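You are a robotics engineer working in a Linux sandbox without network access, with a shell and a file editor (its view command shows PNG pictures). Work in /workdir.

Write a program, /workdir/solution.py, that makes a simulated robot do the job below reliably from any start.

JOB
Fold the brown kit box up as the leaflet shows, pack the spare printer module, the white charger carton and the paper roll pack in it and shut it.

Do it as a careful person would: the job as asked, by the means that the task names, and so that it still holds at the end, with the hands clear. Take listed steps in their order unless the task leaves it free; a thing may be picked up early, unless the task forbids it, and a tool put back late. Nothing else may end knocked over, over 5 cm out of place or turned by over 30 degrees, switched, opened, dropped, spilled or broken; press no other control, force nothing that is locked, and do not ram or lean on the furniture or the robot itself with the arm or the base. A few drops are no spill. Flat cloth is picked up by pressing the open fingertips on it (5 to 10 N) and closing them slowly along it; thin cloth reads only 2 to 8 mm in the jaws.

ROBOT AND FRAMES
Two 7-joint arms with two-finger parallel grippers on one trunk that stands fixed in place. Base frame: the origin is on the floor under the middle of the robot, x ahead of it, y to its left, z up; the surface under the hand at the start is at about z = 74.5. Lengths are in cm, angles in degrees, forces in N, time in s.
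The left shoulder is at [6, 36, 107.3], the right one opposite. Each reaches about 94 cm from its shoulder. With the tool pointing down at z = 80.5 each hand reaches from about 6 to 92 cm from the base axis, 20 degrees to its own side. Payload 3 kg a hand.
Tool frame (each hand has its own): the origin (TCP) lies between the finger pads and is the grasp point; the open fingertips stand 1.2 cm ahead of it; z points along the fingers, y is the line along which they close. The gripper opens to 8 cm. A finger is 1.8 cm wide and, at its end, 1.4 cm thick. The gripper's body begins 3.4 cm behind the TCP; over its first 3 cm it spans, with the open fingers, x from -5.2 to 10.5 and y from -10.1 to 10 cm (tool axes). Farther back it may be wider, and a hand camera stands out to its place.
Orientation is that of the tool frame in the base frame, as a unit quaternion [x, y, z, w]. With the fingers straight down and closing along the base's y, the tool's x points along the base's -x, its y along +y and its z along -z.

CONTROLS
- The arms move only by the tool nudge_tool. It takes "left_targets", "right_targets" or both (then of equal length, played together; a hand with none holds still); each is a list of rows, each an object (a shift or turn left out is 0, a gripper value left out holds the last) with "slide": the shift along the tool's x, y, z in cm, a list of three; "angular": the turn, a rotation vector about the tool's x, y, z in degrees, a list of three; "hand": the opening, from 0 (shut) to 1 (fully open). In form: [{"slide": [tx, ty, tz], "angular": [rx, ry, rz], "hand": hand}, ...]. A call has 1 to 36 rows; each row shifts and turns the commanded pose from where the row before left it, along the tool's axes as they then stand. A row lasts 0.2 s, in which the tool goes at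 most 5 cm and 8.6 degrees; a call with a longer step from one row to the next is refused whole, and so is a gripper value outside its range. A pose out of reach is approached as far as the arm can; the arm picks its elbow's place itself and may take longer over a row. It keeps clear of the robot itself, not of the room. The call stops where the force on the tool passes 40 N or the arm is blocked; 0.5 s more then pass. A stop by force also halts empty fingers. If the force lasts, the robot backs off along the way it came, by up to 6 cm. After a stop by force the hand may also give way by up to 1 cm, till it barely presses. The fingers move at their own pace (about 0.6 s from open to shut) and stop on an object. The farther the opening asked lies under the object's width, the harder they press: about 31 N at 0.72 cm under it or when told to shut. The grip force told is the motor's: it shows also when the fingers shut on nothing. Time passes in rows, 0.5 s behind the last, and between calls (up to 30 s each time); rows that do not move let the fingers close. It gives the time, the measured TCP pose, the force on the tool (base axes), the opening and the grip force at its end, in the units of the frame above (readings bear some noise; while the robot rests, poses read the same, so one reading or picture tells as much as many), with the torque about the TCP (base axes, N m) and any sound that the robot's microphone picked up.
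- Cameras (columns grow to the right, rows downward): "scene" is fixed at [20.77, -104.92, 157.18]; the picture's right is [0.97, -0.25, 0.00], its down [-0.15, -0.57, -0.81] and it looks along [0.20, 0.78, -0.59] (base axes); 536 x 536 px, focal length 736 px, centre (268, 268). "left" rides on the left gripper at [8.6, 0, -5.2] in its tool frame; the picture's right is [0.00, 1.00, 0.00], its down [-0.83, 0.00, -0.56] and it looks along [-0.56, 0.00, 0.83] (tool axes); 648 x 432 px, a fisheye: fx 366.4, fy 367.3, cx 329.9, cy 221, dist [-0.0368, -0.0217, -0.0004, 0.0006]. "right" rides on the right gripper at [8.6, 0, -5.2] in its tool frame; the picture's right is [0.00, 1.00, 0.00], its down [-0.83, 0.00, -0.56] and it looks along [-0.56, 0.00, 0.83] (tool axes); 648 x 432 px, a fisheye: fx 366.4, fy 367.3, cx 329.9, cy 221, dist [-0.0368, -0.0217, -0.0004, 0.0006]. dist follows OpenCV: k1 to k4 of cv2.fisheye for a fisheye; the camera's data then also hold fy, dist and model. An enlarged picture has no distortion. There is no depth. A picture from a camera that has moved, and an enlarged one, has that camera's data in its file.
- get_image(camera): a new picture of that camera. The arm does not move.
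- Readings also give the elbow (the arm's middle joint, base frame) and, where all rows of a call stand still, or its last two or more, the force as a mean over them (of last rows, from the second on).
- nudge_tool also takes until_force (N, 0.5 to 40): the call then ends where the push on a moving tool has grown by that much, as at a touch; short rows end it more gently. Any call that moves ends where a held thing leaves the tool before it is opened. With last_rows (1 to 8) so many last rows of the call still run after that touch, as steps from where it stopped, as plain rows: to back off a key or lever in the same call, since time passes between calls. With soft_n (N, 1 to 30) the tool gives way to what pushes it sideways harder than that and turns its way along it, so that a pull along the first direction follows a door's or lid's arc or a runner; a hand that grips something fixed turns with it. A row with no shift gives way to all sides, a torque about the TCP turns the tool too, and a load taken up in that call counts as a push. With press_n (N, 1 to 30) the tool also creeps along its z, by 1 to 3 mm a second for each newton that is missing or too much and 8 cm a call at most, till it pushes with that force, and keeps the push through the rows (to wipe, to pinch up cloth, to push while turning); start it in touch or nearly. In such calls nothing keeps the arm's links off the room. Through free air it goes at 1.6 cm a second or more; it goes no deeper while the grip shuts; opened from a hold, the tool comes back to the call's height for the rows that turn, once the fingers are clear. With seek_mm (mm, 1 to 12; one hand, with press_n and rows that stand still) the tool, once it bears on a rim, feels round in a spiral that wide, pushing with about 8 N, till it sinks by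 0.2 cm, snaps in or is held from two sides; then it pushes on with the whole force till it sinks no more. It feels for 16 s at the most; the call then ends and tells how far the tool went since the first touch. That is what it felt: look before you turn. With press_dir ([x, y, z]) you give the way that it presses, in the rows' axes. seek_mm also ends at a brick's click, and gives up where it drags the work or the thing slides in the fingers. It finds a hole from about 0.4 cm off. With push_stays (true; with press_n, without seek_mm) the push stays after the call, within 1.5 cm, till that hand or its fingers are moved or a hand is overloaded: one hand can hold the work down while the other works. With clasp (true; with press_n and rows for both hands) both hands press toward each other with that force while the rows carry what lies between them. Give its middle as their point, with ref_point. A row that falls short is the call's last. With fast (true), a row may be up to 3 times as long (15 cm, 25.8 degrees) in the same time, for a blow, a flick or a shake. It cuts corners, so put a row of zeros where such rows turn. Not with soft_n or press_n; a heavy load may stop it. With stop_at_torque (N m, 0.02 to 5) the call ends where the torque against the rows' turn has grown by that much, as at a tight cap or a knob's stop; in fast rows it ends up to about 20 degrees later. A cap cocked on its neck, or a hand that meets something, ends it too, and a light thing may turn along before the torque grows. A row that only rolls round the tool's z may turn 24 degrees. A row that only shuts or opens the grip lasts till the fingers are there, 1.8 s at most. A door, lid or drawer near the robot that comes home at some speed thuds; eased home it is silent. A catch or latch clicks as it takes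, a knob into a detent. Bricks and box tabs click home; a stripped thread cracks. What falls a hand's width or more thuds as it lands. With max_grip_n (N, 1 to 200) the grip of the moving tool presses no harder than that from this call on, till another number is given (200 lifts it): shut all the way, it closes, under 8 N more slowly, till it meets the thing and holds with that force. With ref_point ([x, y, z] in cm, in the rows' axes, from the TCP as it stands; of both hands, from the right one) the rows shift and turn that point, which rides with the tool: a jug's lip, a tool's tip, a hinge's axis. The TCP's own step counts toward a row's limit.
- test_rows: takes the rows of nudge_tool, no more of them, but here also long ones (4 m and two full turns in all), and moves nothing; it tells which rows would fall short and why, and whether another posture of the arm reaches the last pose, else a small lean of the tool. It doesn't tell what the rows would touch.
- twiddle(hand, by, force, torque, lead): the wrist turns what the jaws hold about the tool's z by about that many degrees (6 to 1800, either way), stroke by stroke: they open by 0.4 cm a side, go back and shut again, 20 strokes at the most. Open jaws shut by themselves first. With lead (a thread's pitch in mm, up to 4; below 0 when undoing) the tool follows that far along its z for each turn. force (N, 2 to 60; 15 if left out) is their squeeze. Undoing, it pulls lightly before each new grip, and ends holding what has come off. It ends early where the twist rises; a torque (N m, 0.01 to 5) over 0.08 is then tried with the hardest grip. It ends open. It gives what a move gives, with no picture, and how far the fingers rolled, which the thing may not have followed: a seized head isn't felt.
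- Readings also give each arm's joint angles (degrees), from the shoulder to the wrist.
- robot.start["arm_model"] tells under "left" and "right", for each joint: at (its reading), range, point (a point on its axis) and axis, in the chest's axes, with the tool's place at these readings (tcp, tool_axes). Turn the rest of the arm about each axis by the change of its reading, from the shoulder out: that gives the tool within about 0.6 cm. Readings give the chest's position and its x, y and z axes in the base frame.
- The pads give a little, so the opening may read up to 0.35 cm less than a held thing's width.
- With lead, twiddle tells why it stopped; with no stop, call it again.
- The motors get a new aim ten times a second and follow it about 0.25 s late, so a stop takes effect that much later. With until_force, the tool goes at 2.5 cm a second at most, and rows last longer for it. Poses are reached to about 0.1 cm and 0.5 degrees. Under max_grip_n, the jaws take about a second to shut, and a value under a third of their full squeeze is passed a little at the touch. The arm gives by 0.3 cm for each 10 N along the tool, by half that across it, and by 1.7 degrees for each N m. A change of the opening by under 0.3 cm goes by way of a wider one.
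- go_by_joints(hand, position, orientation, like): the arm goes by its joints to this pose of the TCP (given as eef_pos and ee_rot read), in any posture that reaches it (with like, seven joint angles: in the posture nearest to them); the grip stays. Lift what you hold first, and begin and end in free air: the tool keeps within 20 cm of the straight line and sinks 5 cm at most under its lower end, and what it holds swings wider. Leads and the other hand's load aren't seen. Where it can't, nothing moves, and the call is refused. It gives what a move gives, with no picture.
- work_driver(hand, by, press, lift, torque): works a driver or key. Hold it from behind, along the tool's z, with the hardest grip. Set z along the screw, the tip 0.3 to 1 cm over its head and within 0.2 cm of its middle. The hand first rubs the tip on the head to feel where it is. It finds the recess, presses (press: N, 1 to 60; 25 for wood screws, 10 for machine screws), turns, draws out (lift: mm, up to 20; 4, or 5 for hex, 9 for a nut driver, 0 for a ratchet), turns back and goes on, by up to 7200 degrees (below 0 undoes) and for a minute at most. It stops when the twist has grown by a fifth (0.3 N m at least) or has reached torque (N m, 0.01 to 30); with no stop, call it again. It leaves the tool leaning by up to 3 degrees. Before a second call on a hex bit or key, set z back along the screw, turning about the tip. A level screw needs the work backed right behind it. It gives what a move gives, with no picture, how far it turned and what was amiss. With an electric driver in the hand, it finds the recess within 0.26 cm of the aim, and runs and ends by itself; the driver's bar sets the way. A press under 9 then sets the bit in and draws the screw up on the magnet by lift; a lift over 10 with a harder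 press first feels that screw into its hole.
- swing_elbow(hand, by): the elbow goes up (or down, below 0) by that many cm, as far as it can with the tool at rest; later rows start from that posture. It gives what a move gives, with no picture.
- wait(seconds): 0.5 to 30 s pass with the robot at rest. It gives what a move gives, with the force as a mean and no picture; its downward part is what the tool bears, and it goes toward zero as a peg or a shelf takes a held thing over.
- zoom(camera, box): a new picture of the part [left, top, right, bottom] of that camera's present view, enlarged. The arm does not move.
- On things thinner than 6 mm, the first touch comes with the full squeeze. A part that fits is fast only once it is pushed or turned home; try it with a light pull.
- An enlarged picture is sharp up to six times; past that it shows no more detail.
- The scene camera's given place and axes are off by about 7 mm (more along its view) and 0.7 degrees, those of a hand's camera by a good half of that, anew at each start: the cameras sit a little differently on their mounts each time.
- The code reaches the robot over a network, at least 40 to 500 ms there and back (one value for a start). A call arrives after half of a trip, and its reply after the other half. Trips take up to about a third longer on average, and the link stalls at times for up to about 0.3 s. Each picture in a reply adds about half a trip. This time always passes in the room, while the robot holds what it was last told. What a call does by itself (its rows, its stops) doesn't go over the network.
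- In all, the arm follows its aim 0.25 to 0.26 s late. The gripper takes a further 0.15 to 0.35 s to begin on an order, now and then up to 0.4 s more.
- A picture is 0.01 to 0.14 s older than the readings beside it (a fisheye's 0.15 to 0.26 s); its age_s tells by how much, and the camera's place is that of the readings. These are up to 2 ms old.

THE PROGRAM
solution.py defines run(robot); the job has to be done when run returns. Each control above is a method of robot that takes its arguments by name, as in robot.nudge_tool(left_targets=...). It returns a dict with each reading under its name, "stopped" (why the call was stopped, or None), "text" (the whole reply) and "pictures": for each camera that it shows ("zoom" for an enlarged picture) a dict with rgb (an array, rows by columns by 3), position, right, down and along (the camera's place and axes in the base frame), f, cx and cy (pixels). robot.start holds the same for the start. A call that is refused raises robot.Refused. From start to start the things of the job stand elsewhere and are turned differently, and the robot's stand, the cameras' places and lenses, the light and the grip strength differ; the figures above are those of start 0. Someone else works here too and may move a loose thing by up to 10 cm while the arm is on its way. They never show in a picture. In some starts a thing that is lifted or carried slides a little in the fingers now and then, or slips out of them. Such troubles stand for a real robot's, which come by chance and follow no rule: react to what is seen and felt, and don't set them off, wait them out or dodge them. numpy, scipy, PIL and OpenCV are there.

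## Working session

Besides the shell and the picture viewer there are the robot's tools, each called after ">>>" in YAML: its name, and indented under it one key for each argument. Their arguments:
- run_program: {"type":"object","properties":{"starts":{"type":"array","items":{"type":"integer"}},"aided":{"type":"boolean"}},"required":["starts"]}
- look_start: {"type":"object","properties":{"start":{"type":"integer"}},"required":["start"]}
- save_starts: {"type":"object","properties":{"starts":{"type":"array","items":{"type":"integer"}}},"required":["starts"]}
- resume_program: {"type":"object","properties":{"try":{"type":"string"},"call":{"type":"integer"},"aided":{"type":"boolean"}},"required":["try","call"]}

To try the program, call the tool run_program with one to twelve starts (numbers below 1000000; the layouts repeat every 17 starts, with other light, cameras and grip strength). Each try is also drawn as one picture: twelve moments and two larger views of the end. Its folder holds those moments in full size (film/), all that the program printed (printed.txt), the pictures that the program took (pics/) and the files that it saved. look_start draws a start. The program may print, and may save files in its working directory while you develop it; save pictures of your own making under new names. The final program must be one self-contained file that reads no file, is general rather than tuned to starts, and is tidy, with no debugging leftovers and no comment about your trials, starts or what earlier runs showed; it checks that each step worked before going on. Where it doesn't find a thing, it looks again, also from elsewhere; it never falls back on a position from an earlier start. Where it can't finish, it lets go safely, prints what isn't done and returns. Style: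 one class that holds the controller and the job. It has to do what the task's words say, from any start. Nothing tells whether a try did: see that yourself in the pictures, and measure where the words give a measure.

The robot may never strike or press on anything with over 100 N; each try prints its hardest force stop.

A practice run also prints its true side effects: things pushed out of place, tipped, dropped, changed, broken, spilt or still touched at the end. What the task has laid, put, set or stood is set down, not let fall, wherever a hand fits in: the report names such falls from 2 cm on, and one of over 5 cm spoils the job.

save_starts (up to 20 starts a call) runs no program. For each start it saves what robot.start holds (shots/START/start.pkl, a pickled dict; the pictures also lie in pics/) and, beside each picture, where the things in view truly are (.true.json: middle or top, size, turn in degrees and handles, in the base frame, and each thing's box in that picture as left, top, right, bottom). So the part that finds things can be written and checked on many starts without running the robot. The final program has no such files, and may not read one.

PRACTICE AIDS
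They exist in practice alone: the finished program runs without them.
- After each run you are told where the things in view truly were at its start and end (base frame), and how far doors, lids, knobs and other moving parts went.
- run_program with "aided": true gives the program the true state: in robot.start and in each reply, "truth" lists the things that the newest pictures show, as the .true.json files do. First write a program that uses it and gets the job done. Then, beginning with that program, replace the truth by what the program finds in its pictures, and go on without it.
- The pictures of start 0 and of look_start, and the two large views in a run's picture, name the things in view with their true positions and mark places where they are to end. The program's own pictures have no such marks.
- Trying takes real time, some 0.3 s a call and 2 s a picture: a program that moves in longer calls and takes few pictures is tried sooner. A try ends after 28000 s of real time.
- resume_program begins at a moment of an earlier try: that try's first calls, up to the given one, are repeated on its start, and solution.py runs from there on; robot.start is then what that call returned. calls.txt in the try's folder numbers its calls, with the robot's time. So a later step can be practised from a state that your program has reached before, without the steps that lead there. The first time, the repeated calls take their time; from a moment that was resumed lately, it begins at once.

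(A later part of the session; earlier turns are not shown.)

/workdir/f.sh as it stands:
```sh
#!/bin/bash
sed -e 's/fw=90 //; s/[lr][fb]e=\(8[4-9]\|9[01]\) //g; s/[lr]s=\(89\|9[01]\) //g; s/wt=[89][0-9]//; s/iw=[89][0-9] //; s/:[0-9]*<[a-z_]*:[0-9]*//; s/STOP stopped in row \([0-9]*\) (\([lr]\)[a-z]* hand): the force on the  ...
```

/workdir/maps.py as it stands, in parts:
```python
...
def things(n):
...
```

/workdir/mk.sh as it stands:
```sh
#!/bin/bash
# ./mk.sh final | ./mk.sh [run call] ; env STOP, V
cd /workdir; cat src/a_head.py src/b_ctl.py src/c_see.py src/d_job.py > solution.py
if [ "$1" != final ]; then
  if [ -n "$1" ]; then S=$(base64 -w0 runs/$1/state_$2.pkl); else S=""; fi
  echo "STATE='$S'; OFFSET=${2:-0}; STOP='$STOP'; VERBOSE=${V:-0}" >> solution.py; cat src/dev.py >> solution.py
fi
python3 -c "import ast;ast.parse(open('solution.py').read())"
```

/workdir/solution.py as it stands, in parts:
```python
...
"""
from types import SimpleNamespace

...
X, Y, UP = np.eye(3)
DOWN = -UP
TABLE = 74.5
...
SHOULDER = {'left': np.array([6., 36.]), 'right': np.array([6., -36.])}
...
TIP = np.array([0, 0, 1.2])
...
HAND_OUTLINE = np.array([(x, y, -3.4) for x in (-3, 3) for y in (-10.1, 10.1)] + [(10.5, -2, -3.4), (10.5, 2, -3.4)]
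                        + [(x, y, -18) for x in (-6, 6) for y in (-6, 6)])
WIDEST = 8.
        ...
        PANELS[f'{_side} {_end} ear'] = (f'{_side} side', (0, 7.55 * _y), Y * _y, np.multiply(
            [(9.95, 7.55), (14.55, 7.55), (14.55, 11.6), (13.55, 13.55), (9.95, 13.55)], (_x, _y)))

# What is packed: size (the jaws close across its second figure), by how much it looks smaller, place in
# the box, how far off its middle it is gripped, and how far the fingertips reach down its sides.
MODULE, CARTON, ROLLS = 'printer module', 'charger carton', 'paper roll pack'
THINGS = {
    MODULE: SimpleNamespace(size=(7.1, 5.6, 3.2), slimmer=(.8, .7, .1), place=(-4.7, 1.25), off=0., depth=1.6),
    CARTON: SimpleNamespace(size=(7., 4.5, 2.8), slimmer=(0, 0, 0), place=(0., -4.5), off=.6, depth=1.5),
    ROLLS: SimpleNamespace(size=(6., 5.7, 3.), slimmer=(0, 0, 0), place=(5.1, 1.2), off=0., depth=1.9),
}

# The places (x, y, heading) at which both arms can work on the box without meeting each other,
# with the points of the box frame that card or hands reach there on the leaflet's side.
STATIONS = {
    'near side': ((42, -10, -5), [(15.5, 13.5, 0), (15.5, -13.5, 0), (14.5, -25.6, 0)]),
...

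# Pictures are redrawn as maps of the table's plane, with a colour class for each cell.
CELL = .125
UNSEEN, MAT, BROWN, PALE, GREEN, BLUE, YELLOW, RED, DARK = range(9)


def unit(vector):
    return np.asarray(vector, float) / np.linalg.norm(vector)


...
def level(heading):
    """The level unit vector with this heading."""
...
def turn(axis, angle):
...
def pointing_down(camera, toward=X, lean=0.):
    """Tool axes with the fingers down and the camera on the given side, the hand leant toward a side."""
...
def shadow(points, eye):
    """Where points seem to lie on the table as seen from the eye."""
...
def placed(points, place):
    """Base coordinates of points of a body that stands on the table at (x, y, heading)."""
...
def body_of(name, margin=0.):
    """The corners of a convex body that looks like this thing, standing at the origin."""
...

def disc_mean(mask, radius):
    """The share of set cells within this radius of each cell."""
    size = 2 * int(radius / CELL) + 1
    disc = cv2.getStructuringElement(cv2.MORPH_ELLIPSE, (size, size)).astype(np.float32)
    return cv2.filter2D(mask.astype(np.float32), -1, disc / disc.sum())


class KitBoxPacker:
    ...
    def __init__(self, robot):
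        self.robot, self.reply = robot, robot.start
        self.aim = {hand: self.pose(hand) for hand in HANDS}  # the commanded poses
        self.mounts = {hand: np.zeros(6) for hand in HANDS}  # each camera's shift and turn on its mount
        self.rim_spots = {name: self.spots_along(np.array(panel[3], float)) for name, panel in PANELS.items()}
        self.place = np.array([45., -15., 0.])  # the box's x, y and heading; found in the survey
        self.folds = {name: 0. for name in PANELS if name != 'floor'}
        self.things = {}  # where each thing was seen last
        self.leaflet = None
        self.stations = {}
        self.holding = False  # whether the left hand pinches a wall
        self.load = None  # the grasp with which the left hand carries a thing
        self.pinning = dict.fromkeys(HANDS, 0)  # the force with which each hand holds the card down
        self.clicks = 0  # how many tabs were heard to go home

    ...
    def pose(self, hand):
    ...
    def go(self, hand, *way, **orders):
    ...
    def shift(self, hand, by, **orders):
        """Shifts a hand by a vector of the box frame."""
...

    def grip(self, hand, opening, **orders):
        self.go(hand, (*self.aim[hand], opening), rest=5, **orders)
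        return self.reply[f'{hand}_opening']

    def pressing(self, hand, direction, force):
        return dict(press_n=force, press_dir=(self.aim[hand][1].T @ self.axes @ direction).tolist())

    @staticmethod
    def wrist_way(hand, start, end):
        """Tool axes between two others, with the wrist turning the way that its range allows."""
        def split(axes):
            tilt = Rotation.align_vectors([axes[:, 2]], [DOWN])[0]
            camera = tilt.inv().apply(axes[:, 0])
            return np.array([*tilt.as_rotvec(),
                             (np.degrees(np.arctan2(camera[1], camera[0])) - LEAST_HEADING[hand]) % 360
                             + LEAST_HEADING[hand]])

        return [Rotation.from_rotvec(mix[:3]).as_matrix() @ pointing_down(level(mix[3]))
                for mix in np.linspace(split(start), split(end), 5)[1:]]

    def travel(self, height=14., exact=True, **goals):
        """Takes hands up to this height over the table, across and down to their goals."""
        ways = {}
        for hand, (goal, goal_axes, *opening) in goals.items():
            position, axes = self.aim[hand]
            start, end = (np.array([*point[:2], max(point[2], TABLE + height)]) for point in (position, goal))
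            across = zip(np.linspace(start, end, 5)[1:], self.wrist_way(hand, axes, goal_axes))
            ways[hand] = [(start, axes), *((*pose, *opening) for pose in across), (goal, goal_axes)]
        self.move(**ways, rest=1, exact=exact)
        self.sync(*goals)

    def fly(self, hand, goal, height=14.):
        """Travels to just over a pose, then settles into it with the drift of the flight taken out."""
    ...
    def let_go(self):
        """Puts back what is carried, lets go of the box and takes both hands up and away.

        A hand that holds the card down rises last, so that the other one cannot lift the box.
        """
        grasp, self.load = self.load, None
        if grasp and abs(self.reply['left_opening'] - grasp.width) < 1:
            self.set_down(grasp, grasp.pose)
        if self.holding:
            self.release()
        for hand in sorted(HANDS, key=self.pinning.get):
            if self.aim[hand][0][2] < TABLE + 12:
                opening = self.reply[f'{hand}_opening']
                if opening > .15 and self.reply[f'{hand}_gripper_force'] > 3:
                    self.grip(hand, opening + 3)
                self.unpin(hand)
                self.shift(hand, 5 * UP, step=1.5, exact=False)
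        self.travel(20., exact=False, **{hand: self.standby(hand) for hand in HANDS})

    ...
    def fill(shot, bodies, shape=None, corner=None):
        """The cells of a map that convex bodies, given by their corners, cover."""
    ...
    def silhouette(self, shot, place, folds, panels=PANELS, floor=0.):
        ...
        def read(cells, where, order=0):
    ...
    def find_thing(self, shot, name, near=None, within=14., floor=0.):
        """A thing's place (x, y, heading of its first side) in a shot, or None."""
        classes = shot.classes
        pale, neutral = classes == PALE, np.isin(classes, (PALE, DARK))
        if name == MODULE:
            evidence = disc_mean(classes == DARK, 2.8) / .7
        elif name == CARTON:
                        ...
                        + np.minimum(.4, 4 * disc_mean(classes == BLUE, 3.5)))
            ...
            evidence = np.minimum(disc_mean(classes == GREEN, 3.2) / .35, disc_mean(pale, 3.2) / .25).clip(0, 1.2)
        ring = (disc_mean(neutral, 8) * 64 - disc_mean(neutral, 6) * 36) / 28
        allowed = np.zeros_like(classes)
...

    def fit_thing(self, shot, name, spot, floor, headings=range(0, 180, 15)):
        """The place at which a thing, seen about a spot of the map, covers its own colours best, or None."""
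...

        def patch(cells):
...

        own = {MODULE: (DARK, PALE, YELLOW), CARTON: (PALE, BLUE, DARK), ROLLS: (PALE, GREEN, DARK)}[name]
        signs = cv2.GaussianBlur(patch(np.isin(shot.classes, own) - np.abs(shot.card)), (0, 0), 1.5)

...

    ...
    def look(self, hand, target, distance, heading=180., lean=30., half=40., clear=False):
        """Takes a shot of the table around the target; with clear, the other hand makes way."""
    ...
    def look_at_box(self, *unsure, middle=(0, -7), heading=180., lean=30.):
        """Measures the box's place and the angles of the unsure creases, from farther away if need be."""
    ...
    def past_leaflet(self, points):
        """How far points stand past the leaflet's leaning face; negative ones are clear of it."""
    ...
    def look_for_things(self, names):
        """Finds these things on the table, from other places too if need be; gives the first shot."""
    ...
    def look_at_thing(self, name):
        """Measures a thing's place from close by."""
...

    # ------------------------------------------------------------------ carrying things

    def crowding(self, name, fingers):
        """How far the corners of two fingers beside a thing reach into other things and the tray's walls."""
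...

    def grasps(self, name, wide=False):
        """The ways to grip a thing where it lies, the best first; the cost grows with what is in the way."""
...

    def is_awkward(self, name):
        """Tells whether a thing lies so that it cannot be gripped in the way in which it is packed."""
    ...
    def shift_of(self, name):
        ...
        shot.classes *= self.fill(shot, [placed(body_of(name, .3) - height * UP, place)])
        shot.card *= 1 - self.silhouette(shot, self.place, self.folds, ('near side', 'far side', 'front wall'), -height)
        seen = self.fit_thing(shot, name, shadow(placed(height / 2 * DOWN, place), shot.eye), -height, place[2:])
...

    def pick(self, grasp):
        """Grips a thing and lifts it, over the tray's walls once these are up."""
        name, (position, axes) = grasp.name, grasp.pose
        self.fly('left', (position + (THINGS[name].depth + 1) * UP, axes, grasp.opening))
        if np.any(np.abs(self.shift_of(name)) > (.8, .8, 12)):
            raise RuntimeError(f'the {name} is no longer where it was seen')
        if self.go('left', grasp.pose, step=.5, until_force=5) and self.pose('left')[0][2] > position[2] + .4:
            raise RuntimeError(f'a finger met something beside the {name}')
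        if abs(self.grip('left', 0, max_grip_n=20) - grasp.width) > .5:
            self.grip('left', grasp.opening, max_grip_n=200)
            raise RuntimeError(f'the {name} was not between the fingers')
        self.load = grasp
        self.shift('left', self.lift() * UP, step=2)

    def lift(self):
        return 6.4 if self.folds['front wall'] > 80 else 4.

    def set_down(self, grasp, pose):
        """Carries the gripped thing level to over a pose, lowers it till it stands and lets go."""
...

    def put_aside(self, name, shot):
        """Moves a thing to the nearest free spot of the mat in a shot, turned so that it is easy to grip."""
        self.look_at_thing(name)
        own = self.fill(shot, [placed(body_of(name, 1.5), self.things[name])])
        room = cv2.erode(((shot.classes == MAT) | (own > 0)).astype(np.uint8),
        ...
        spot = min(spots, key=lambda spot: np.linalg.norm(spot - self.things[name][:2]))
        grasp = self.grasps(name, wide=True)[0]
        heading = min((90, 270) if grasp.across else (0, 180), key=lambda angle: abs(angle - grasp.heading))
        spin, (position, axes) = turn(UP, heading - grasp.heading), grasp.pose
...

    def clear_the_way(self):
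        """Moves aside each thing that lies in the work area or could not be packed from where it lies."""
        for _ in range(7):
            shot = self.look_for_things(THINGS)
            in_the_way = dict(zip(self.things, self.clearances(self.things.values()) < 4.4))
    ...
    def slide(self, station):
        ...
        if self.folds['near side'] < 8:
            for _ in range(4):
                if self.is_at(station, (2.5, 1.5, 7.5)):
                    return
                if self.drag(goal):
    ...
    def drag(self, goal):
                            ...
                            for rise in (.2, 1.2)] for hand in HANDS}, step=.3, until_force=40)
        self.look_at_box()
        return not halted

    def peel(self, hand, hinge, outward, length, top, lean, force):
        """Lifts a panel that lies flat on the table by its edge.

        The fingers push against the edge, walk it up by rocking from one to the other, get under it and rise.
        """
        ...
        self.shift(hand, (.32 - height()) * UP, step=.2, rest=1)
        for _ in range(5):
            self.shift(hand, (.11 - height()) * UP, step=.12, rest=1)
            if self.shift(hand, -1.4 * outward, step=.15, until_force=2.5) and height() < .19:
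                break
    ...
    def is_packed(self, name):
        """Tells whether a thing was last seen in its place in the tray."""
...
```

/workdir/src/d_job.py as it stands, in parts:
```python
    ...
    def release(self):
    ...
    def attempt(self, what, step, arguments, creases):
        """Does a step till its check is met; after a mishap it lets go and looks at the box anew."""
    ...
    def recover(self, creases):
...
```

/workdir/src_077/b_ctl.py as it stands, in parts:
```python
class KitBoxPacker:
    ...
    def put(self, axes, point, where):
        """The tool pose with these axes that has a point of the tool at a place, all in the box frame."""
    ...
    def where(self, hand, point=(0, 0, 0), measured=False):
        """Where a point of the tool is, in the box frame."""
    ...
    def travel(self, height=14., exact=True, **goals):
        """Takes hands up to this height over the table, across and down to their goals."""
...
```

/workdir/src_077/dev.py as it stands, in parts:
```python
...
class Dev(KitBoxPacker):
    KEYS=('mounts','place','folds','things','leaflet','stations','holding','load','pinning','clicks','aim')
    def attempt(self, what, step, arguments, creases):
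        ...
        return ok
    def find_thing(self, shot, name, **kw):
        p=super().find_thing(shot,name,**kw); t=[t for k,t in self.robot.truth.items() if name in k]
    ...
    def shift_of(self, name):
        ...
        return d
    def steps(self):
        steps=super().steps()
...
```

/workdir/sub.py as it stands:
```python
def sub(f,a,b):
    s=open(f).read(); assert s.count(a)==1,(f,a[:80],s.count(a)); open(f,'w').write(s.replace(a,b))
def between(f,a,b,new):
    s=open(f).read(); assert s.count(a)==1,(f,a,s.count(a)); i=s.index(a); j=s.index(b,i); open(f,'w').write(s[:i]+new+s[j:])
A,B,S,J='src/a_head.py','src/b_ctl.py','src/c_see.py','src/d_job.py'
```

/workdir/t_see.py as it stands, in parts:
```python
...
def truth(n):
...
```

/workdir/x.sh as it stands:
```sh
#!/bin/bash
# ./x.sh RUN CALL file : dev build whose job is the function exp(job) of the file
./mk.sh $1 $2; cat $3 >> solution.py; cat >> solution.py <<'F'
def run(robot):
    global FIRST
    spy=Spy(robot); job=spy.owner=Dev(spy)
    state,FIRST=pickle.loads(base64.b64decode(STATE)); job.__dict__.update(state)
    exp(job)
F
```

View /workdir/pics/v.png

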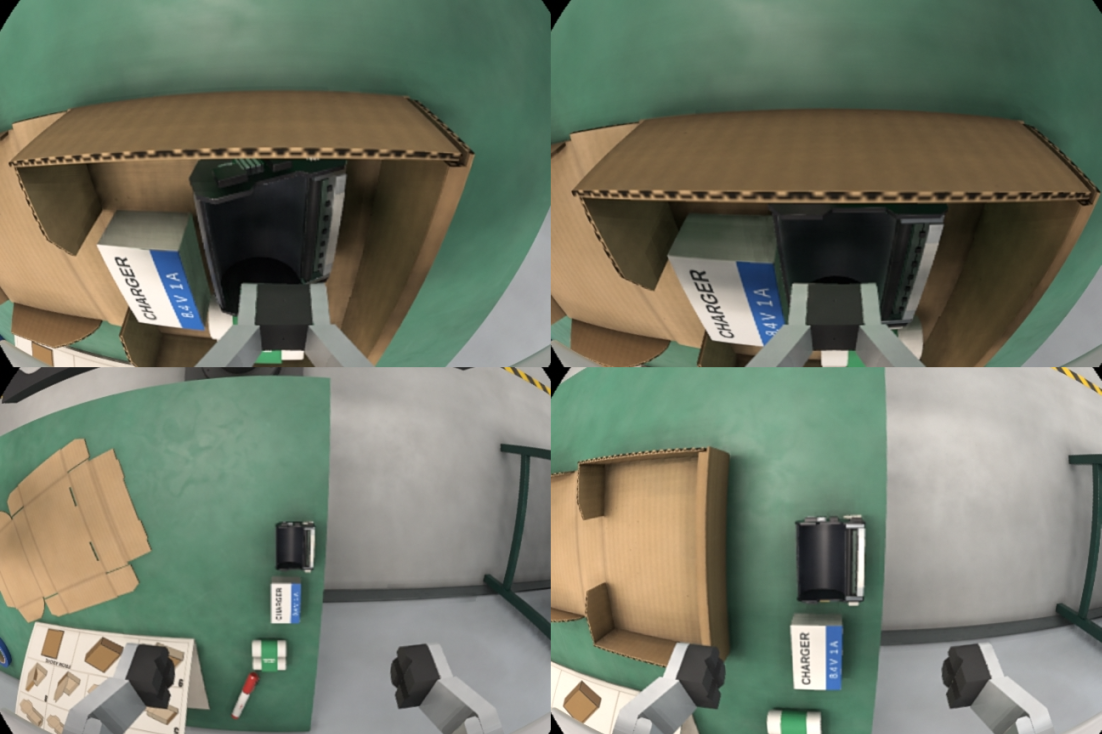

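```bash
cd /workdir; cp -r src src_078; cat > /tmp/p.py <<'EOF'
exec(open('sub.py').read())
# ---- head
sub(A,'''# What is packed: size (the jaws close across its second figure), by how much it looks smaller, place in
# the box, how far off its middle it is gripped, and how far the fingertips reach down its sides.
''','''WALLS = ('near side', 'far side', 'front wall')

# Pictures are redrawn as maps of the table's plane, with a colour class for each cell.
CELL = .125
UNSEEN, MAT, BROWN, PALE, GREEN, BLUE, YELLOW, RED, DARK = range(9)

# What is packed: size (the jaws close across its second figure), by how much it looks smaller, its colours,
# its place in the box, how far off its middle it is gripped, and how far the fingertips reach down its sides.
''')
sub(A,'''(_x, _y)))

WALLS''','''(_x, _y)))
WALLS''')
sub(A,'''
# Pictures are redrawn as maps of the table's plane, with a colour class for each cell.
CELL = .125
UNSEEN, MAT, BROWN, PALE, GREEN, BLUE, YELLOW, RED, DARK = range(9)


def unit''','''

def unit''')
between(A,"    MODULE: SimpleNamespace(","}\n\n# The places",'''    MODULE: SimpleNamespace(size=(7.1, 5.6, 3.2), slimmer=(.8, .7, .1), colours=(DARK, PALE, YELLOW),
                            place=(-4.7, 1.25), off=0., depth=1.6),
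    CARTON: SimpleNamespace(size=(7., 4.5, 2.8), slimmer=(0, 0, 0), colours=(PALE, BLUE, DARK),
                            place=(0., -4.5), off=.6, depth=1.5),
    ROLLS: SimpleNamespace(size=(6., 5.7, 3.), slimmer=(0, 0, 0), colours=(PALE, GREEN, DARK),
                           place=(5.1, 1.2), off=0., depth=1.9),
''')
sub(A,'''def disc_mean(''','''def corners_of(name, sides):
    """The corners of a thing about its middle, with its three sides along these directions."""
    return (body_of(name) - THINGS[name].size[2] / 2 * UP).reshape(-1, 3) @ sides.T


def disc_mean(''')
# ---- controller
sub(B,"        self.pinning = dict.fromkeys","        self.dropped = None  # the thing that slipped out and has yet to be laid flat on the mat\n        self.pinning = dict.fromkeys")
sub(B,'''            self.set_down(grasp, grasp.pose)
        if self.holding:''','''            self.set_down(grasp, grasp.pose)
        elif grasp:
            self.dropped = grasp.name
            self.things[grasp.name] = np.array([*self.aim['left'][0][:2], 0])
        if self.holding:''')
# ---- seeing
between(S,"    def find_thing(self","        if name == MODULE:\n            evidence",'''    @staticmethod
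    def best_spot(shot, evidence, clutter, near, within):
        """The spot of the table with the most evidence for a thing and the least clutter round it, or None."""
        ring = (disc_mean(clutter, 8) * 64 - disc_mean(clutter, 6) * 36) / 28
        allowed = np.zeros_like(shot.classes)
        if np.any(shot.classes == MAT):
            mat = cv2.morphologyEx((shot.classes == MAT).astype(np.uint8), cv2.MORPH_OPEN, np.ones((9, 9)))
            cv2.fillConvexPoly(allowed, cv2.convexHull(cv2.findNonZero(mat)), 1)
        if near is not None:
            seen = (shadow(np.array([*near[:2], TABLE + 2]), shot.eye) - shot.corner) / CELL
            allowed &= cv2.circle(np.zeros_like(allowed), seen.astype(int).tolist(), int(within / CELL), 1, -1)
        _, score, _, spot = cv2.minMaxLoc((evidence - 1.5 * ring) * allowed)
        return shot.corner + CELL * np.array(spot) if score > .4 else None

    def find_thing(self, shot, name, near=None, floor=0.):
        """The place (x, y, heading of its first side) of a thing that lies flat in a shot, or None."""
        classes, pale = shot.classes, shot.classes == PALE
''')
between(S,"        ring = (disc_mean(neutral, 8)","    def fit_thing(",'''        spot = self.best_spot(shot, evidence, pale | (classes == DARK), near, 14)
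        return None if spot is None else self.fit_thing(shot, name, spot, floor)

''')
sub(S,'''        own = {MODULE: (DARK, PALE, YELLOW), CARTON: (PALE, BLUE, DARK), ROLLS: (PALE, GREEN, DARK)}[name]
        signs = cv2.GaussianBlur(patch(np.isin(shot.classes, own) - np.abs(shot.card)), (0, 0), 1.5)''',
'''        signs = cv2.GaussianBlur(patch(np.isin(shot.classes, THINGS[name].colours) - np.abs(shot.card)), (0, 0), 1.5)''')
sub(S,'''    @staticmethod
    def borders(''','''    def signs_of(self, shot, name):
        """A map that is 1 on a thing's colours and -1 on mat and card, but 0 on other things and the walls."""
        others = self.fill(shot, [placed(body_of(other, .3), self.things[other]) for other in self.things if other != name])
        return (np.isin(shot.classes, THINGS[name].colours) * (1 - others)
                - np.abs(shot.card) * (1 - self.silhouette(shot, self.place, self.folds, WALLS)))

    def fit_lie(self, shots, name, spot):
        """How a thing near a spot must lie to cover its colours best: its middle and its sides' directions."""
        signs = [cv2.GaussianBlur(self.signs_of(shot, name), (0, 0), 2) for shot in shots]

        def lie(values, sides):
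            return values[:3], Rotation.from_rotvec(values[3:], degrees=True).as_matrix() @ sides

        def misfit(values, sides):
            middle, sides = lie(values, sides)
            corners = middle + corners_of(name, sides)
            sunk = max(0, TABLE - corners[:, 2].min())
            return 300 * sunk - sum(np.sum(sign * self.fill(shot, [corners])) for shot, sign in zip(shots, signs))

        def refine(values, sides, rounds):
            simplex = values + np.vstack([np.zeros(6), np.diag([.8, .8, .8, 15, 15, 15])])
            result = minimize(misfit, values, (sides,), 'Nelder-Mead', options=dict(initial_simplex=simplex, maxfev=rounds))
            return result.fun, result.x, sides

        tips = [np.eye(3), *(turn(axis, angle) for axis in (X, Y) for angle in (-45, 45, 90))]
        fits = [(0, np.array([*spot, TABLE + 2.5, 0, 0, 0]), turn(UP, heading) @ tip)
                for heading in range(0, 180, 45) for tip in tips]
        for count, rounds in ((len(fits), 60), (8, 200), (3, 300)):
            fits = sorted((refine(*fit[1:], rounds) for fit in fits[:count]), key=lambda fit: fit[0])
        return lie(*fits[0][1:])

    @staticmethod
    def borders(''')
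# ---- job
sub(J,'''    # ------------------------------------------------------------------ carrying things
''','''    def look_at_dropped(self):
        """Measures from three sides how the dropped thing has landed."""
        name = self.dropped
        for heading in (180, 100, 260):
            shot = self.look('left', self.things[name], 42, heading, 22, clear=True)
            own = self.signs_of(shot, name) > 0
            spot = self.best_spot(shot, disc_mean(own, 2.4), own, self.things[name], 24)
            if spot is not None:
                shots = [self.look('left', spot, 30, side, 8, half=14) for side in (80, 180, 280)]
                middle, sides = self.fit_lie(shots, name, spot)
                self.things[name] = np.array([*middle[:2], np.degrees(np.arctan2(sides[1, 0], sides[0, 0]))])
                return middle, sides
        raise RuntimeError(f'the dropped {name} is not to be seen')

    # ------------------------------------------------------------------ carrying things
''')
between(J,"    def grasps(self","    def is_awkward(",'''    def grasps(self, name, wide=False, lie=None):
        """The ways to grip a thing, flat or in a given lie, the best first; the cost grows with what is in the way.

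        With wide, also those across its length. Each comes with the turn that lays the thing flat.
        """
        thing, place, options = THINGS[name], self.things[name], []
        middle, sides = lie or (placed(thing.size[2] / 2 * UP, place), turn(UP, place[2]))
        homeward, face = np.array([*SHOULDER['left'] - middle[:2], 0]), sides[:, 2] * np.copysign(1, sides[2, 2])
        lean = np.clip(3.5 * (np.linalg.norm(homeward) - 76), 0, 16)
        for quarter in range(0, 4, 1 if wide else 2):
            closing, width = sides[:, 1 - quarter % 2], thing.size[1 - quarter % 2]
            heading = (np.degrees(np.arctan2(closing[1], closing[0])) + 180 * (quarter // 2) - 30) % 360 - 60
            camera, opening = level(heading), min(WIDEST, width + 1.6)
            axes = pointing_down(camera, camera * np.sign(camera @ homeward), lean)
            tip = middle + (thing.size[2] / 2 - thing.depth) * UP - thing.off * camera * (not wide)
            tipped = np.degrees(np.arctan2(np.cross(face, UP) @ axes[:, 1], face[2]))
            righting = turn(axes[:, 1], np.clip(tipped, -38, 38))
            fingers = tip + np.array([[(x, side * (opening / 2 + y), 0) for x in (-1, 1) for y in (0, 1.9)]
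                                      for side in (-1, 1)]) @ axes.T
            cost = (max(0, self.past_leaflet(tip + (HAND_OUTLINE - TIP) @ axes.T).max() + 1)
                    + self.crowding(name, fingers) + lean / 8 * (1 - abs(camera @ unit(homeward))) + 3 * (heading < -15)
                    + 6 * max(0, abs(closing[2]) - .25) + 2 * max(0, -.25 - righting[2] @ camera))
            options.append(SimpleNamespace(
                name=name, cost=cost, liking=cost + .3 * (quarter % 2) + abs(heading - 180) / 900, heading=heading,
                lean=lean, pose=(tip - axes @ TIP, axes), width=width, opening=opening, across=quarter % 2,
                middle=middle, corners=corners_of(name, sides), righting=righting))
        return sorted(options, key=lambda option: option.liking)

''')
sub(J,"self.folds, ('near side', 'far side', 'front wall'), -height)","self.folds, WALLS, -height)")
between(J,"    def pick(self, grasp):","    def lift(self):",'''    def pick(self, grasp):
        """Grips a thing and lifts it, over the tray's walls once these are up."""
        name, (position, axes) = grasp.name, grasp.pose
        top = grasp.middle[2] + grasp.corners[:, 2].max()
        self.fly('left', (np.array([*position[:2], top + 1 + TIP[2]]), axes, grasp.opening))
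        if name != self.dropped and np.any(np.abs(self.shift_of(name)) > (.8, .8, 12)):
            raise RuntimeError(f'the {name} is no longer where it was seen')
        if self.go('left', grasp.pose, step=.5, until_force=5) and self.pose('left')[0][2] > position[2] + .4:
            raise RuntimeError(f'a finger met something beside the {name}')
        if abs(self.grip('left', 0, max_grip_n=20) - grasp.width) > (1 if name == self.dropped else .5):
            self.grip('left', grasp.opening, max_grip_n=200)
            self.dropped = name
            raise RuntimeError(f'the {name} was not between the fingers')
        grasp.width, self.load = self.reply['left_opening'], grasp
        self.shift('left', self.lift() * UP, step=2)

''')
sub(J,'''    def put_aside(self, name, shot):
        """Moves a thing to the nearest free spot of the mat in a shot, turned so that it is easy to grip."""
        self.look_at_thing(name)
''','''    def put_aside(self, name, shot, lie=None):
        """Moves a thing to the nearest free spot of the mat in a shot, turned so that it is easy to grip."""
        if not lie:
            self.look_at_thing(name)
''')
between(J,"        grasp = self.grasps(name, wide=True)[0]\n        heading = min(","    def clear_the_way(",'''        grasp = self.grasps(name, True, lie)[0]
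        heading = min((90, 270) if grasp.across else (0, 180), key=lambda angle: abs(angle - grasp.heading))
        spin, (position, axes) = turn(UP, heading - grasp.heading) @ grasp.righting, grasp.pose
        middle = np.array([*spot, TABLE - np.min(grasp.corners @ spin[2])])
        self.pick(grasp)
        self.set_down(grasp, (middle + spin @ (position - grasp.middle), spin @ axes))
        self.things[name] = np.array([*spot, heading - 90 * grasp.across])

    def draw_along(self, name, lie):
        """Draws a thing that no finger can get beside toward its place in the tray, by a light press on its top."""
        middle, sides = lie
        way = self.axes.T @ (placed((*THINGS[name].place, 0), self.place) - middle) * (1, 1, 0)
        over = np.array([*middle[:2], middle[2] + corners_of(name, sides)[:, 2].max() + 2.5])
        self.fly('left', (over, self.axes @ pointing_down(-X), 0))
        if self.shift('left', 4 * DOWN, step=.3, until_force=2):
            self.shift('left', way / max(1, np.linalg.norm(way) / 3), step=.25, rest=1, **self.pressing('left', DOWN, 3))
        self.shift('left', 4 * UP, step=1)

    def retrieve(self):
        """Sees to it that the dropped thing lies flat on the mat, however and wherever it has landed."""
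        name = self.dropped
        for count in range(6):
            middle, sides = lie = self.look_at_dropped()
            local = (middle - placed((0, 0, 0), self.place)) @ self.axes
            in_tray = self.folds['front wall'] > 80 and np.all(np.abs(local[:2]) < (9.7, 7.9))
            if abs(sides[2, 2]) > .94 and local[2] < 2.4 and not in_tray:
                self.dropped = None
                return
            if in_tray and count < 2 and self.grasps(name, True, lie)[0].cost > .3:
                self.draw_along(name, lie)
            else:
                self.put_aside(name, self.look('left', (52, 14), 48, 180, 15), lie)
        raise RuntimeError(f'the dropped {name} does not come to lie flat')

''')
sub(J,'''        for _ in range(7):
            shot = self.look_for_things(THINGS)''','''        if self.dropped:
            self.retrieve()
        for _ in range(7):
            shot = self.look_for_things(THINGS)''')
sub(J,'''            self.look_at_box()
        self.look_at_thing(name)
        if self.is_packed(name):''','''            self.look_at_box()
        if self.dropped:
            self.retrieve()
            if not all(map(self.pack, takewhile(name.__ne__, THINGS))):  # its fall may have moved the others
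                return False
        self.look_at_thing(name)
        if self.is_packed(name):''')
sub(A,"from types import","from itertools import takewhile\nfrom types import")
sub(J,"        for _ in range(4):\n            try:\n                if step(","        for _ in range(5):\n            try:\n                if step(")
sub('src/dev.py',"'holding','load',","'holding','load','dropped',")
sub('src/dev.py',"    def steps(self):",'''    def look_at_dropped(self):
        name=self.dropped; m,s=lie=super().look_at_dropped(); t=[t for k,t in self.robot.truth.items() if name in k]
        line=f"   lie {name[-6:]} {self.axes.T@(m-placed((0,0,0),self.place))} tilt {np.degrees(np.arccos(abs(s[2,2]))):.0f} h {self.things[name][2]%180:.0f} slopes {s[2]} cost {self.grasps(name,True,lie)[0].cost:.1f} | "+''.join(f"err {np.round(m-x['centre'],1)} tilt {x['tilt']} yaw {x['yaw']%180:.0f} {x['foot_top_z']}" for x in t)
        self.robot.log.write(line+'\\n')
        return lie
    def steps(self):''')
EOF
python3 /tmp/p.py; ./mk.sh; python3 -m pyflakes solution.py 2>/dev/null | head; grep "==" runs/078_start43/log.txt | tail -4; grep "find" runs/078_start43/log.txt | tail -6 | cut -c1-120
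```

```text
== pack the printer module at 275
== pack the charger carton at 296
== pack the paper roll pack at 313
== shut the lid at 329
   find printer module [61.98 18.91 81.63] true [([61.7, 18.9, 76.1], -98.0, 0)]
   find printer module [45.7  -0.36  0.18] true [([45.5, -0.3, 76.4], 176.0, 0)]
   find charger carton [ 72.06  18.95 179.32] true [([72.0, 19.0, 75.9], 180.0, 0)]
   find charger carton [49.44 -6.22 -2.74] true [([49.5, -6.3, 76.2], 177.0, 0)]
   find paper roll pack [ 47.98  16.04 180.51] true [([47.8, 16.0, 76.0], 91.0, 0)]
   find paper roll pack [55.06 -0.6  -4.34] true [([55.0, -0.6, 76.3], 86.0, 0)]
```

```bash
cd /workdir; cat > x1.py <<'EOF'
def drop(job,name,where,lean=0,heading=180):
    job.robot.log.write(f'== DROP {name} {where} {lean}\n')
    job.look_at_thing(name); g=job.grasps(name)[0]; job.pick(g)
    z=job.where('left')[2]
    job.travel(0.,left=job.put(pointing_down(level(heading),level(heading),-lean),np.zeros(3),(*where,z-(3 if lean else 0))))
    try: job.grip('left',8)
    except RuntimeError: pass
    job.recover(())
    n=job.robot.n
    ok=job.attempt('retrieve',lambda:job.retrieve() or True,(),())
    print(name,where,lean,ok,job.robot.n-n)
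    return ok
def exp(job):
    job.release(); job.look_at_box()
    for name,cases in PLAN:
        for case in cases:
            if not drop(job,name,*case): return
        job.attempt('pack',job.pack,(name,),())
PLAN=[(MODULE,[((-4.7,8.5),),((-4.7,4.5),),((0,17),60)]),(CARTON,[((0,6.5),),((0,1),)]),(ROLLS,[((5,7),),((3,2),)])]
EOF
./x.sh 078_start43 275 x1.py
```

```text
(no output)
```

>>> resume_program:
  try: "078_start43"
  call: 275
  aided: true

```text
start 43: the program ran to its end; ended at 1337 s after 299 calls; force stops 0; side effects: kit module was dropped, not set down; spare printer module was let fall 6 cm into its place; picture: runs/080_start43/film.png
truly, at the start (base frame, cm): brown kit box middle [44.1, -21.1, 74.6], turned -180.0 degrees; spare printer module middle [61.7, 18.9, 76.1], turned -98.0 degrees; brown kit box inside top [44.1, -21.2, 74.8], turned -180.0 degrees; white charger carton middle [56.8, 3.1, 75.9], turned 105.0 degrees; paper roll pack middle [48.2, 13.7, 76.0], turned 115.0 degrees; brown kit box back wall middle [44.1, -31.5, 74.6], turned to -0.0 degrees (shut 90.0, open 0.0); brown kit box left back ear middle [56.3, -31.5, 74.6], turned to 0.0 degrees (shut 90.0, open 0.0); brown kit box left side middle [56.4, -21.1, 74.6], turned to 0.0 degrees (shut 90.0, open 0.0); brown kit box lid middle [44.1, -41.5, 74.6], turned to 0.0 degrees (shut 90.0, open 0.0); brown kit box left lid wing middle [55.3, -41.8, 74.6], turned to 0.0 degrees (shut 90.0, open 0.0); brown kit box right back ear middle [31.9, -31.5, 74.6], turned to 0.0 degrees (shut 90.0, open 0.0); brown kit box right side middle [31.9, -21.1, 74.6], turned to 0.0 degrees (shut 90.0, open 0.0); brown kit box right lid wing middle [33.0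, -41.8, 74.6], turned to 0.0 degrees (shut 90.0, open 0.0); brown kit box front wall middle [44.1, -10.6, 74.6], turned to -0.0 degrees (shut 90.0, open 0.0); brown kit box lid flap middle [44.1, -51.0, 74.6], turned to 0.0 degrees (shut 90.0, open 0.0); brown kit box left front ear middle [56.3, -10.6, 74.6], turned to -0.0 degrees (shut 90.0, open 0.0)
truly, at the end (base frame, cm): brown kit box middle [50.1, -1.8, 74.6], turned 177.0 degrees; spare printer module middle [45.5, 2.1, 76.7], turned 177.0 degrees; brown kit box inside top [50.1, -2.0, 74.8], turned 177.0 degrees; white charger carton middle [72.0, 19.0, 75.9], turned 180.0 degrees; paper roll pack middle [47.8, 16.0, 76.0], turned 91.0 degrees; brown kit box left back ear middle [56.4, -10.0, 77.2], turned to 84.3 degrees (shut 90.0, open 0.0); brown kit box right back ear middle [42.9, -9.1, 77.2], turned to 86.9 degrees (shut 90.0, open 0.0); brown kit box wall top middle [50.5, 5.8, 79.8], turned to 83.7 degrees (shut 90.0, open 0.0); brown kit box left side middle [59.7, -2.3, 77.2], turned to 89.9 degrees (shut 90.0, open 0.0); brown kit box back wall middle [49.5, -12.2, 74.7], turned to 0.1 degrees (shut 90.0, open 0.0); brown kit box right side middle [40.4, -1.2, 77.2], turned to 90.1 degrees (shut 90.0, open 0.0); brown kit box inner wall middle [50.5, 5.4, 77.3], turned to 95.5 degrees (shut 90.0, open 0.0); brown kit box front wall middle [50.5, 6.1, 77.2], turned to 89.5 degrees (shut 90.0, open 0.0); brown kit box left lid wing middle [58.1, -22.8, 77.3], turned to 91.3 degrees (shut 90.0, open 0.0); brown kit box lid middle [48.9, -22.2, 75.3], turned to 5.1 degrees (shut 90.0, open 0.0); brown kit box right lid wing middle [39.8, -21.8, 77.3], turned to 92.9 degrees (shut 90.0, open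 0.0)
truly, parts that move: brown kit box back wall turns from 90 (shut) to 0 (open) degrees: -0 at the start, -7.1 to 90.5 on the way, 0.1 at the end; brown kit box left back ear turns from 90 (shut) to 0 (open) degrees: 0 at the start, -51.3 to 150 on the way, 84.3 at the end; brown kit box left side turns from 90 (shut) to 0 (open) degrees: 0 at the start, 0 to 152.6 on the way, 89.9 at the end; brown kit box lid turns from 90 (shut) to 0 (open) degrees: 0 at the start, -0.5 to 26.8 on the way, 5.1 at the end; brown kit box left lid wing turns from 90 (shut) to 0 (open) degrees: 0 at the start, 0 to 161.8 on the way, 91.3 at the end; brown kit box right back ear turns from 90 (shut) to 0 (open) degrees: 0 at the start, -49.3 to 154.3 on the way, 86.9 at the end; brown kit box right side turns from 90 (shut) to 0 (open) degrees: 0 at the start, 0 to 152 on the way, 90.1 at the end; brown kit box right lid wing turns from 90 (shut) to 0 (open) degrees: 0 at the start, 0 to 164.3 on the way, 92.9 at the end
printer module (-4.7, 8.5) 0 True 30
retrieve: a finger met something beside the printer module
retrieve: a finger met something beside the printer module
retrieve: a finger met something beside the printer module
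retrieve: a finger met something beside the printer module
retrieve: a finger met something beside the printer module
#574 eve FAILED [-0.03 -0.08 -0.24] 
printer module (-4.7, 4.5) 0 False 234
```

```bash
cd /workdir; grep -h "DROP\|lie \|TROUB\|passed its\|LEAF\|OOR" runs/080_start43/log.txt | sed 's/TROUBLE.*| /TROUBLE /' | cut -c1-200
```

```text
== DROP printer module (-4.7, 8.5) 0
   TROUBLE 
   lie module [-4.54 10.04  2.83] tilt 68 h 174 slopes [ 0.   -0.93  0.37] cost 0.0 | err [ 0.1 -0.1  0.3] tilt 63 yaw 177 [73.8, 80.3]
   lie module [-11.17  21.61   2.13] tilt 15 h 1 slopes [-0.02 -0.26  0.97] cost 0.1 | err [ 0.2 -0.1  0.5] tilt 0 yaw 2 [74.5, 77.7]
== DROP printer module (-4.7, 4.5) 0
   TROUBLE 
   lie module [-4.65  3.36  3.04] tilt 46 h 178 slopes [-0.06  0.72  0.69] cost 1.3 | err [ 0.1 -0.4  0.8] tilt 26 yaw 177 [74.0, 79.4]
   lie module [-4.68  3.35  3.04] tilt 46 h 178 slopes [ 0.07 -0.71  0.7 ] cost 1.3 | err [ 0.1 -0.4  0.8] tilt 26 yaw 177 [74.0, 79.4]
   lie module [-4.6   3.37  3.05] tilt 47 h 177 slopes [-0.06  0.72  0.69] cost 1.3 | err [ 0.1 -0.4  0.9] tilt 26 yaw 177 [74.0, 79.4]
   TROUBLE RuntimeError: a finger met something beside the printer module
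   lie module [-4.63  3.28  3.08] tilt 47 h 179 slopes [-0.06  0.73  0.68] cost 1.3 | err [ 0.1 -0.4  0.9] tilt 26 yaw 177 [74.0, 79.4]
   lie module [-4.64  3.3   3.06] tilt 46 h 178 slopes [-0.06  0.72  0.69] cost 1.3 | err [ 0.1 -0.4  0.9] tilt 26 yaw 177 [74.0, 79.4]
   lie module [-4.65  3.29  3.07] tilt 46 h 179 slopes [-0.06  0.72  0.69] cost 1.3 | err [ 0.1 -0.4  0.9] tilt 26 yaw 177 [74.0, 79.4]
   TROUBLE RuntimeError: a finger met something beside the printer module
   lie module [-4.69  3.28  3.11] tilt 47 h 178 slopes [-0.08  0.73  0.68] cost 1.4 | err [ 0.1 -0.4  0.9] tilt 26 yaw 177 [74.0, 79.4]
   lie module [-4.66  3.29  3.06] tilt 46 h 179 slopes [-0.06  0.71  0.7 ] cost 1.3 | err [ 0.1 -0.4  0.9] tilt 26 yaw 177 [74.0, 79.4]
   lie module [-4.7   3.31  3.05] tilt 46 h 179 slopes [-0.06  0.71  0.7 ] cost 1.4 | err [ 0.1 -0.4  0.8] tilt 26 yaw 177 [74.0, 79.4]
   TROUBLE RuntimeError: a finger met something beside the printer module
   lie module [-4.65  3.34  3.05] tilt 46 h 178 slopes [-0.06  0.72  0.7 ] cost 1.3 | err [ 0.1 -0.4  0.9] tilt 26 yaw 177 [74.0, 79.4]
   lie module [-4.64  3.35  3.1 ] tilt 46 h 178 slopes [-0.08  0.72  0.69] cost 1.3 | err [ 0.1 -0.4  0.9] tilt 26 yaw 177 [74.0, 79.4]
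   lie module [-4.7   3.34  3.1 ] tilt 47 h 179 slopes [-0.06  0.73  0.68] cost 1.4 | err [ 0.1 -0.4  0.9] tilt 26 yaw 177 [74.0, 79.4]
   TROUBLE RuntimeError: a finger met something beside the printer module
   lie module [-4.61  3.3   3.09] tilt 47 h 179 slopes [-0.07  0.73  0.68] cost 1.3 | err [ 0.1 -0.4  0.9] tilt 26 yaw 177 [74.0, 79.4]
   lie module [-4.65  3.33  3.05] tilt 45 h 179 slopes [-0.06  0.71  0.7 ] cost 1.3 | err [ 0.1 -0.4  0.8] tilt 26 yaw 177 [74.0, 79.4]
   lie module [-4.61  3.3   3.09] tilt 47 h 179 slopes [-0.07  0.73  0.68] cost 1.3 | err [ 0.1 -0.4  0.9] tilt 26 yaw 177 [74.0, 79.4]
   TROUBLE RuntimeError: a finger met something beside the printer module
```

```bash
cd /workdir; grep "draw_along" runs/080_start43/log.txt | head -10 | W=130 ./f.sh | sed 's/box\[[^]]*\].* [a-z]*=-\?[0-9]*//'; python3 - <<'EOF'
import cv2,glob,re
fs=sorted(glob.glob('runs/080_start43/pics/*_left.png'))
sel=fs[-4:-1]+fs[4:7]
print(sel)
ims=[cv2.resize(cv2.imread(f)[140:300,220:440],None,fx=1.8,fy=1.8,interpolation=cv2.INTER_CUBIC) for f in sel]
ims=[(255*(i/255.)**.6).astype('uint8') for i in ims]
cv2.imwrite('pics/v.png',cv2.vconcat([cv2.hconcat(ims[:3]),cv2.hconcat(ims[3:])]))
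EOF
```

```text
#349 810 draw_along l[-4.9 3.5 9.09] F[ 0.4 -0.2 0.1] o0.0  
#350 810 draw_along l[-4.56 3.23 8.56] F[-0.3 0.1 -0.3] o0.0  
#351 814 draw_along l[-4.54 3.32 4.61] F[-0.1 -0.5 -0.2] o0.0  
#352 815 draw_along l[-4.64 3.29 8.45] F[-0.5 -0.6 -1. ] o0.0  
#362 841 draw_along l[-4.79 3.26 9.18] F[ 0.1 0.4 -0.3] o0.0  
#363 842 draw_along l[-4.68 3.38 8.62] F[-0.4 -0. -0.8] o0.0  
#364 845 draw_along l[-4.65 3.44 4.6 ] F[-0. 0.2 -0.8] o0.0  HELD[0.1 0.3 2.4]t26
#365 846 draw_along l[-4.74 3.51 8.49] F[-0.3 1.3 -0.6] o0.0  
#396 919 draw_along l[-4.74 3.38 9.26] F[ 1. 0.6 -0.5] o0.02  
#397 920 draw_along l[-4.62 3.3 8.58] F[-0.1 -0.8 -0.1] o0.02  
['runs/080_start43/pics/619_left.png', 'runs/080_start43/pics/621_left.png', 'runs/080_start43/pics/623_left.png', 'runs/080_start43/pics/350_left.png', 'runs/080_start43/pics/352_left.png', 'runs/080_start43/pics/356_left.png']
```

View /workdir/pics/v.png

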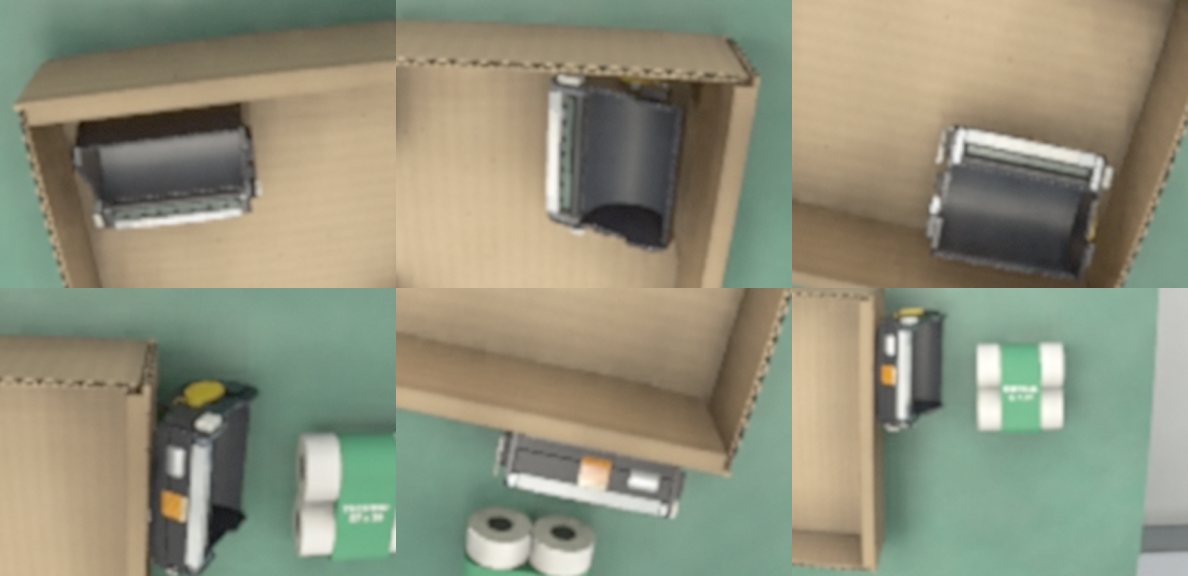

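```bash
cd /workdir; cat > /tmp/p.py <<'EOF'
exec(open('sub.py').read())
sub(J,"        if self.shift('left', 4 * DOWN, step=.3, until_force=2):","        if self.shift('left', (over[2] - TABLE - 2) * DOWN, step=.3, until_force=2):")
sub(J,"        self.shift('left', 4 * UP, step=1)\n","        self.shift('left', 6 * UP, step=1)\n")
sub(J,"abs(sides[2, 2]) > .94 and local[2] < 2.4","abs(sides[2, 2]) > .88 and local[2] < 2.6")
EOF
python3 /tmp/p.py; sed -i 's/^PLAN=.*/PLAN=[(MODULE,[((-4.7,4.5),),((0,17),60)]),(CARTON,[((0,6.5),),((0,1),)]),(ROLLS,[((5,7),),((3,2),)])]/' x1.py; sed -i "s/    ok=job.attempt('retrieve'.*/    ok=False\n    for _ in range(2):\n        try: job.retrieve(); ok=True; break\n        except RuntimeError as e: print(e); job.recover(())/" x1.py;  ./x.sh 078_start43 275 x1.py; cat > lie.sh <<'EOF'
#!/bin/bash
grep -h "DROP\|lie \|TROUB.*Error\|passed its\|LEAF\|OOR\|draw_along.*STOP" runs/$1*/log.txt | sed 's/TROUBLE.*| /TROUBLE /; s/^.*draw_along.*STOP.*/   draw/; s/slopes \[[^]]*\]//; s/ box\[.*STOP/ STOP/' | cut -c1-150
EOF
chmod +x lie.sh
```

```text
(no output)
```

>>> resume_program:
  try: "078_start43"
  call: 275
  aided: true

```text
start 43: the program ran to its end; ended at 915 s after 117 calls; force stops 0; side effects: spare printer module was let fall 4 cm into its place; picture: runs/081_start43/film.png
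truly, at the start (base frame, cm): brown kit box middle [44.1, -21.1, 74.6], turned -180.0 degrees; spare printer module middle [61.7, 18.9, 76.1], turned -98.0 degrees; brown kit box inside top [44.1, -21.2, 74.8], turned -180.0 degrees; white charger carton middle [56.8, 3.1, 75.9], turned 105.0 degrees; paper roll pack middle [48.2, 13.7, 76.0], turned 115.0 degrees; brown kit box back wall middle [44.1, -31.5, 74.6], turned to -0.0 degrees (shut 90.0, open 0.0); brown kit box left back ear middle [56.3, -31.5, 74.6], turned to 0.0 degrees (shut 90.0, open 0.0); brown kit box left side middle [56.4, -21.1, 74.6], turned to 0.0 degrees (shut 90.0, open 0.0); brown kit box lid middle [44.1, -41.5, 74.6], turned to 0.0 degrees (shut 90.0, open 0.0); brown kit box left lid wing middle [55.3, -41.8, 74.6], turned to 0.0 degrees (shut 90.0, open 0.0); brown kit box right back ear middle [31.9, -31.5, 74.6], turned to 0.0 degrees (shut 90.0, open 0.0); brown kit box right side middle [31.9, -21.1, 74.6], turned to 0.0 degrees (shut 90.0, open 0.0); brown kit box right lid wing middle [33.0, -41.8, 74.6], turned to 0.0 degrees (shut 90.0, open 0.0); brown kit box front wall middle [44.1, -10.6, 74.6], turned to -0.0 degrees (shut 90.0, open 0.0); brown kit box lid flap middle [44.1, -51.0, 74.6], turned to 0.0 degrees (shut 90.0, open 0.0); brown kit box left front ear middle [56.3, -10.6, 74.6], turned to -0.0 degrees (shut 90.0, open 0.0)
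truly, at the end (base frame, cm): brown kit box middle [50.1, -1.7, 74.6], turned 176.0 degrees; spare printer module middle [45.4, 0.0, 76.7], turned 176.0 degrees; brown kit box inside top [50.1, -1.9, 74.8], turned 176.0 degrees; white charger carton middle [72.0, 19.0, 75.9], turned 180.0 degrees; paper roll pack middle [47.8, 16.0, 76.0], turned 91.0 degrees; brown kit box left back ear middle [56.3, -10.0, 77.2], turned to 84.3 degrees (shut 90.0, open 0.0); brown kit box wall top middle [50.6, 5.9, 79.8], turned to 83.6 degrees (shut 90.0, open 0.0); brown kit box right back ear middle [42.8, -8.9, 77.2], turned to 86.9 degrees (shut 90.0, open 0.0); brown kit box left side middle [59.7, -2.3, 77.2], turned to 89.9 degrees (shut 90.0, open 0.0); brown kit box back wall middle [49.4, -12.1, 74.7], turned to 0.2 degrees (shut 90.0, open 0.0); brown kit box right side middle [40.5, -1.0, 77.2], turned to 90.9 degrees (shut 90.0, open 0.0); brown kit box inner wall middle [50.6, 5.5, 77.3], turned to 95.5 degrees (shut 90.0, open 0.0); brown kit box front wall middle [50.6, 6.2, 77.2], turned to 89.5 degrees (shut 90.0, open 0.0); brown kit box left lid wing middle [57.8, -22.8, 77.4], turned to 91.3 degrees (shut 90.0, open 0.0); brown kit box lid middle [48.7, -22.0, 75.4], turned to 5.2 degrees (shut 90.0, open 0.0); brown kit box right lid wing middle [39.6, -21.6, 77.4], turned to 92.9 degrees (shut 90.0, open 0.0)
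truly, parts that move: brown kit box back wall turns from 90 (shut) to 0 (open) degrees: -0 at the start, -0 to 0.2 on the way, 0.2 at the end; brown kit box left back ear turns from 90 (shut) to 0 (open) degrees: 0 at the start, 0 to 84.3 on the way, 84.3 at the end; brown kit box left side turns from 90 (shut) to 0 (open) degrees: 0 at the start, 0 to 89.9 on the way, 89.9 at the end; brown kit box lid turns from 90 (shut) to 0 (open) degrees: 0 at the start, 0 to 5.2 on the way, 5.2 at the end; brown kit box left lid wing turns from 90 (shut) to 0 (open) degrees: 0 at the start, 0 to 91.3 on the way, 91.3 at the end; brown kit box right back ear turns from 90 (shut) to 0 (open) degrees: 0 at the start, 0 to 86.9 on the way, 86.9 at the end; brown kit box right side turns from 90 (shut) to 0 (open) degrees: 0 at the start, 0 to 90.9 on the way, 90.9 at the end; brown kit box right lid wing turns from 90 (shut) to 0 (open) degrees: 0 at the start, 0 to 93 on the way, 92.9 at the end
a finger met something beside the printer module
a finger met something beside the printer module
printer module (-4.7, 4.5) 0 False 97
```

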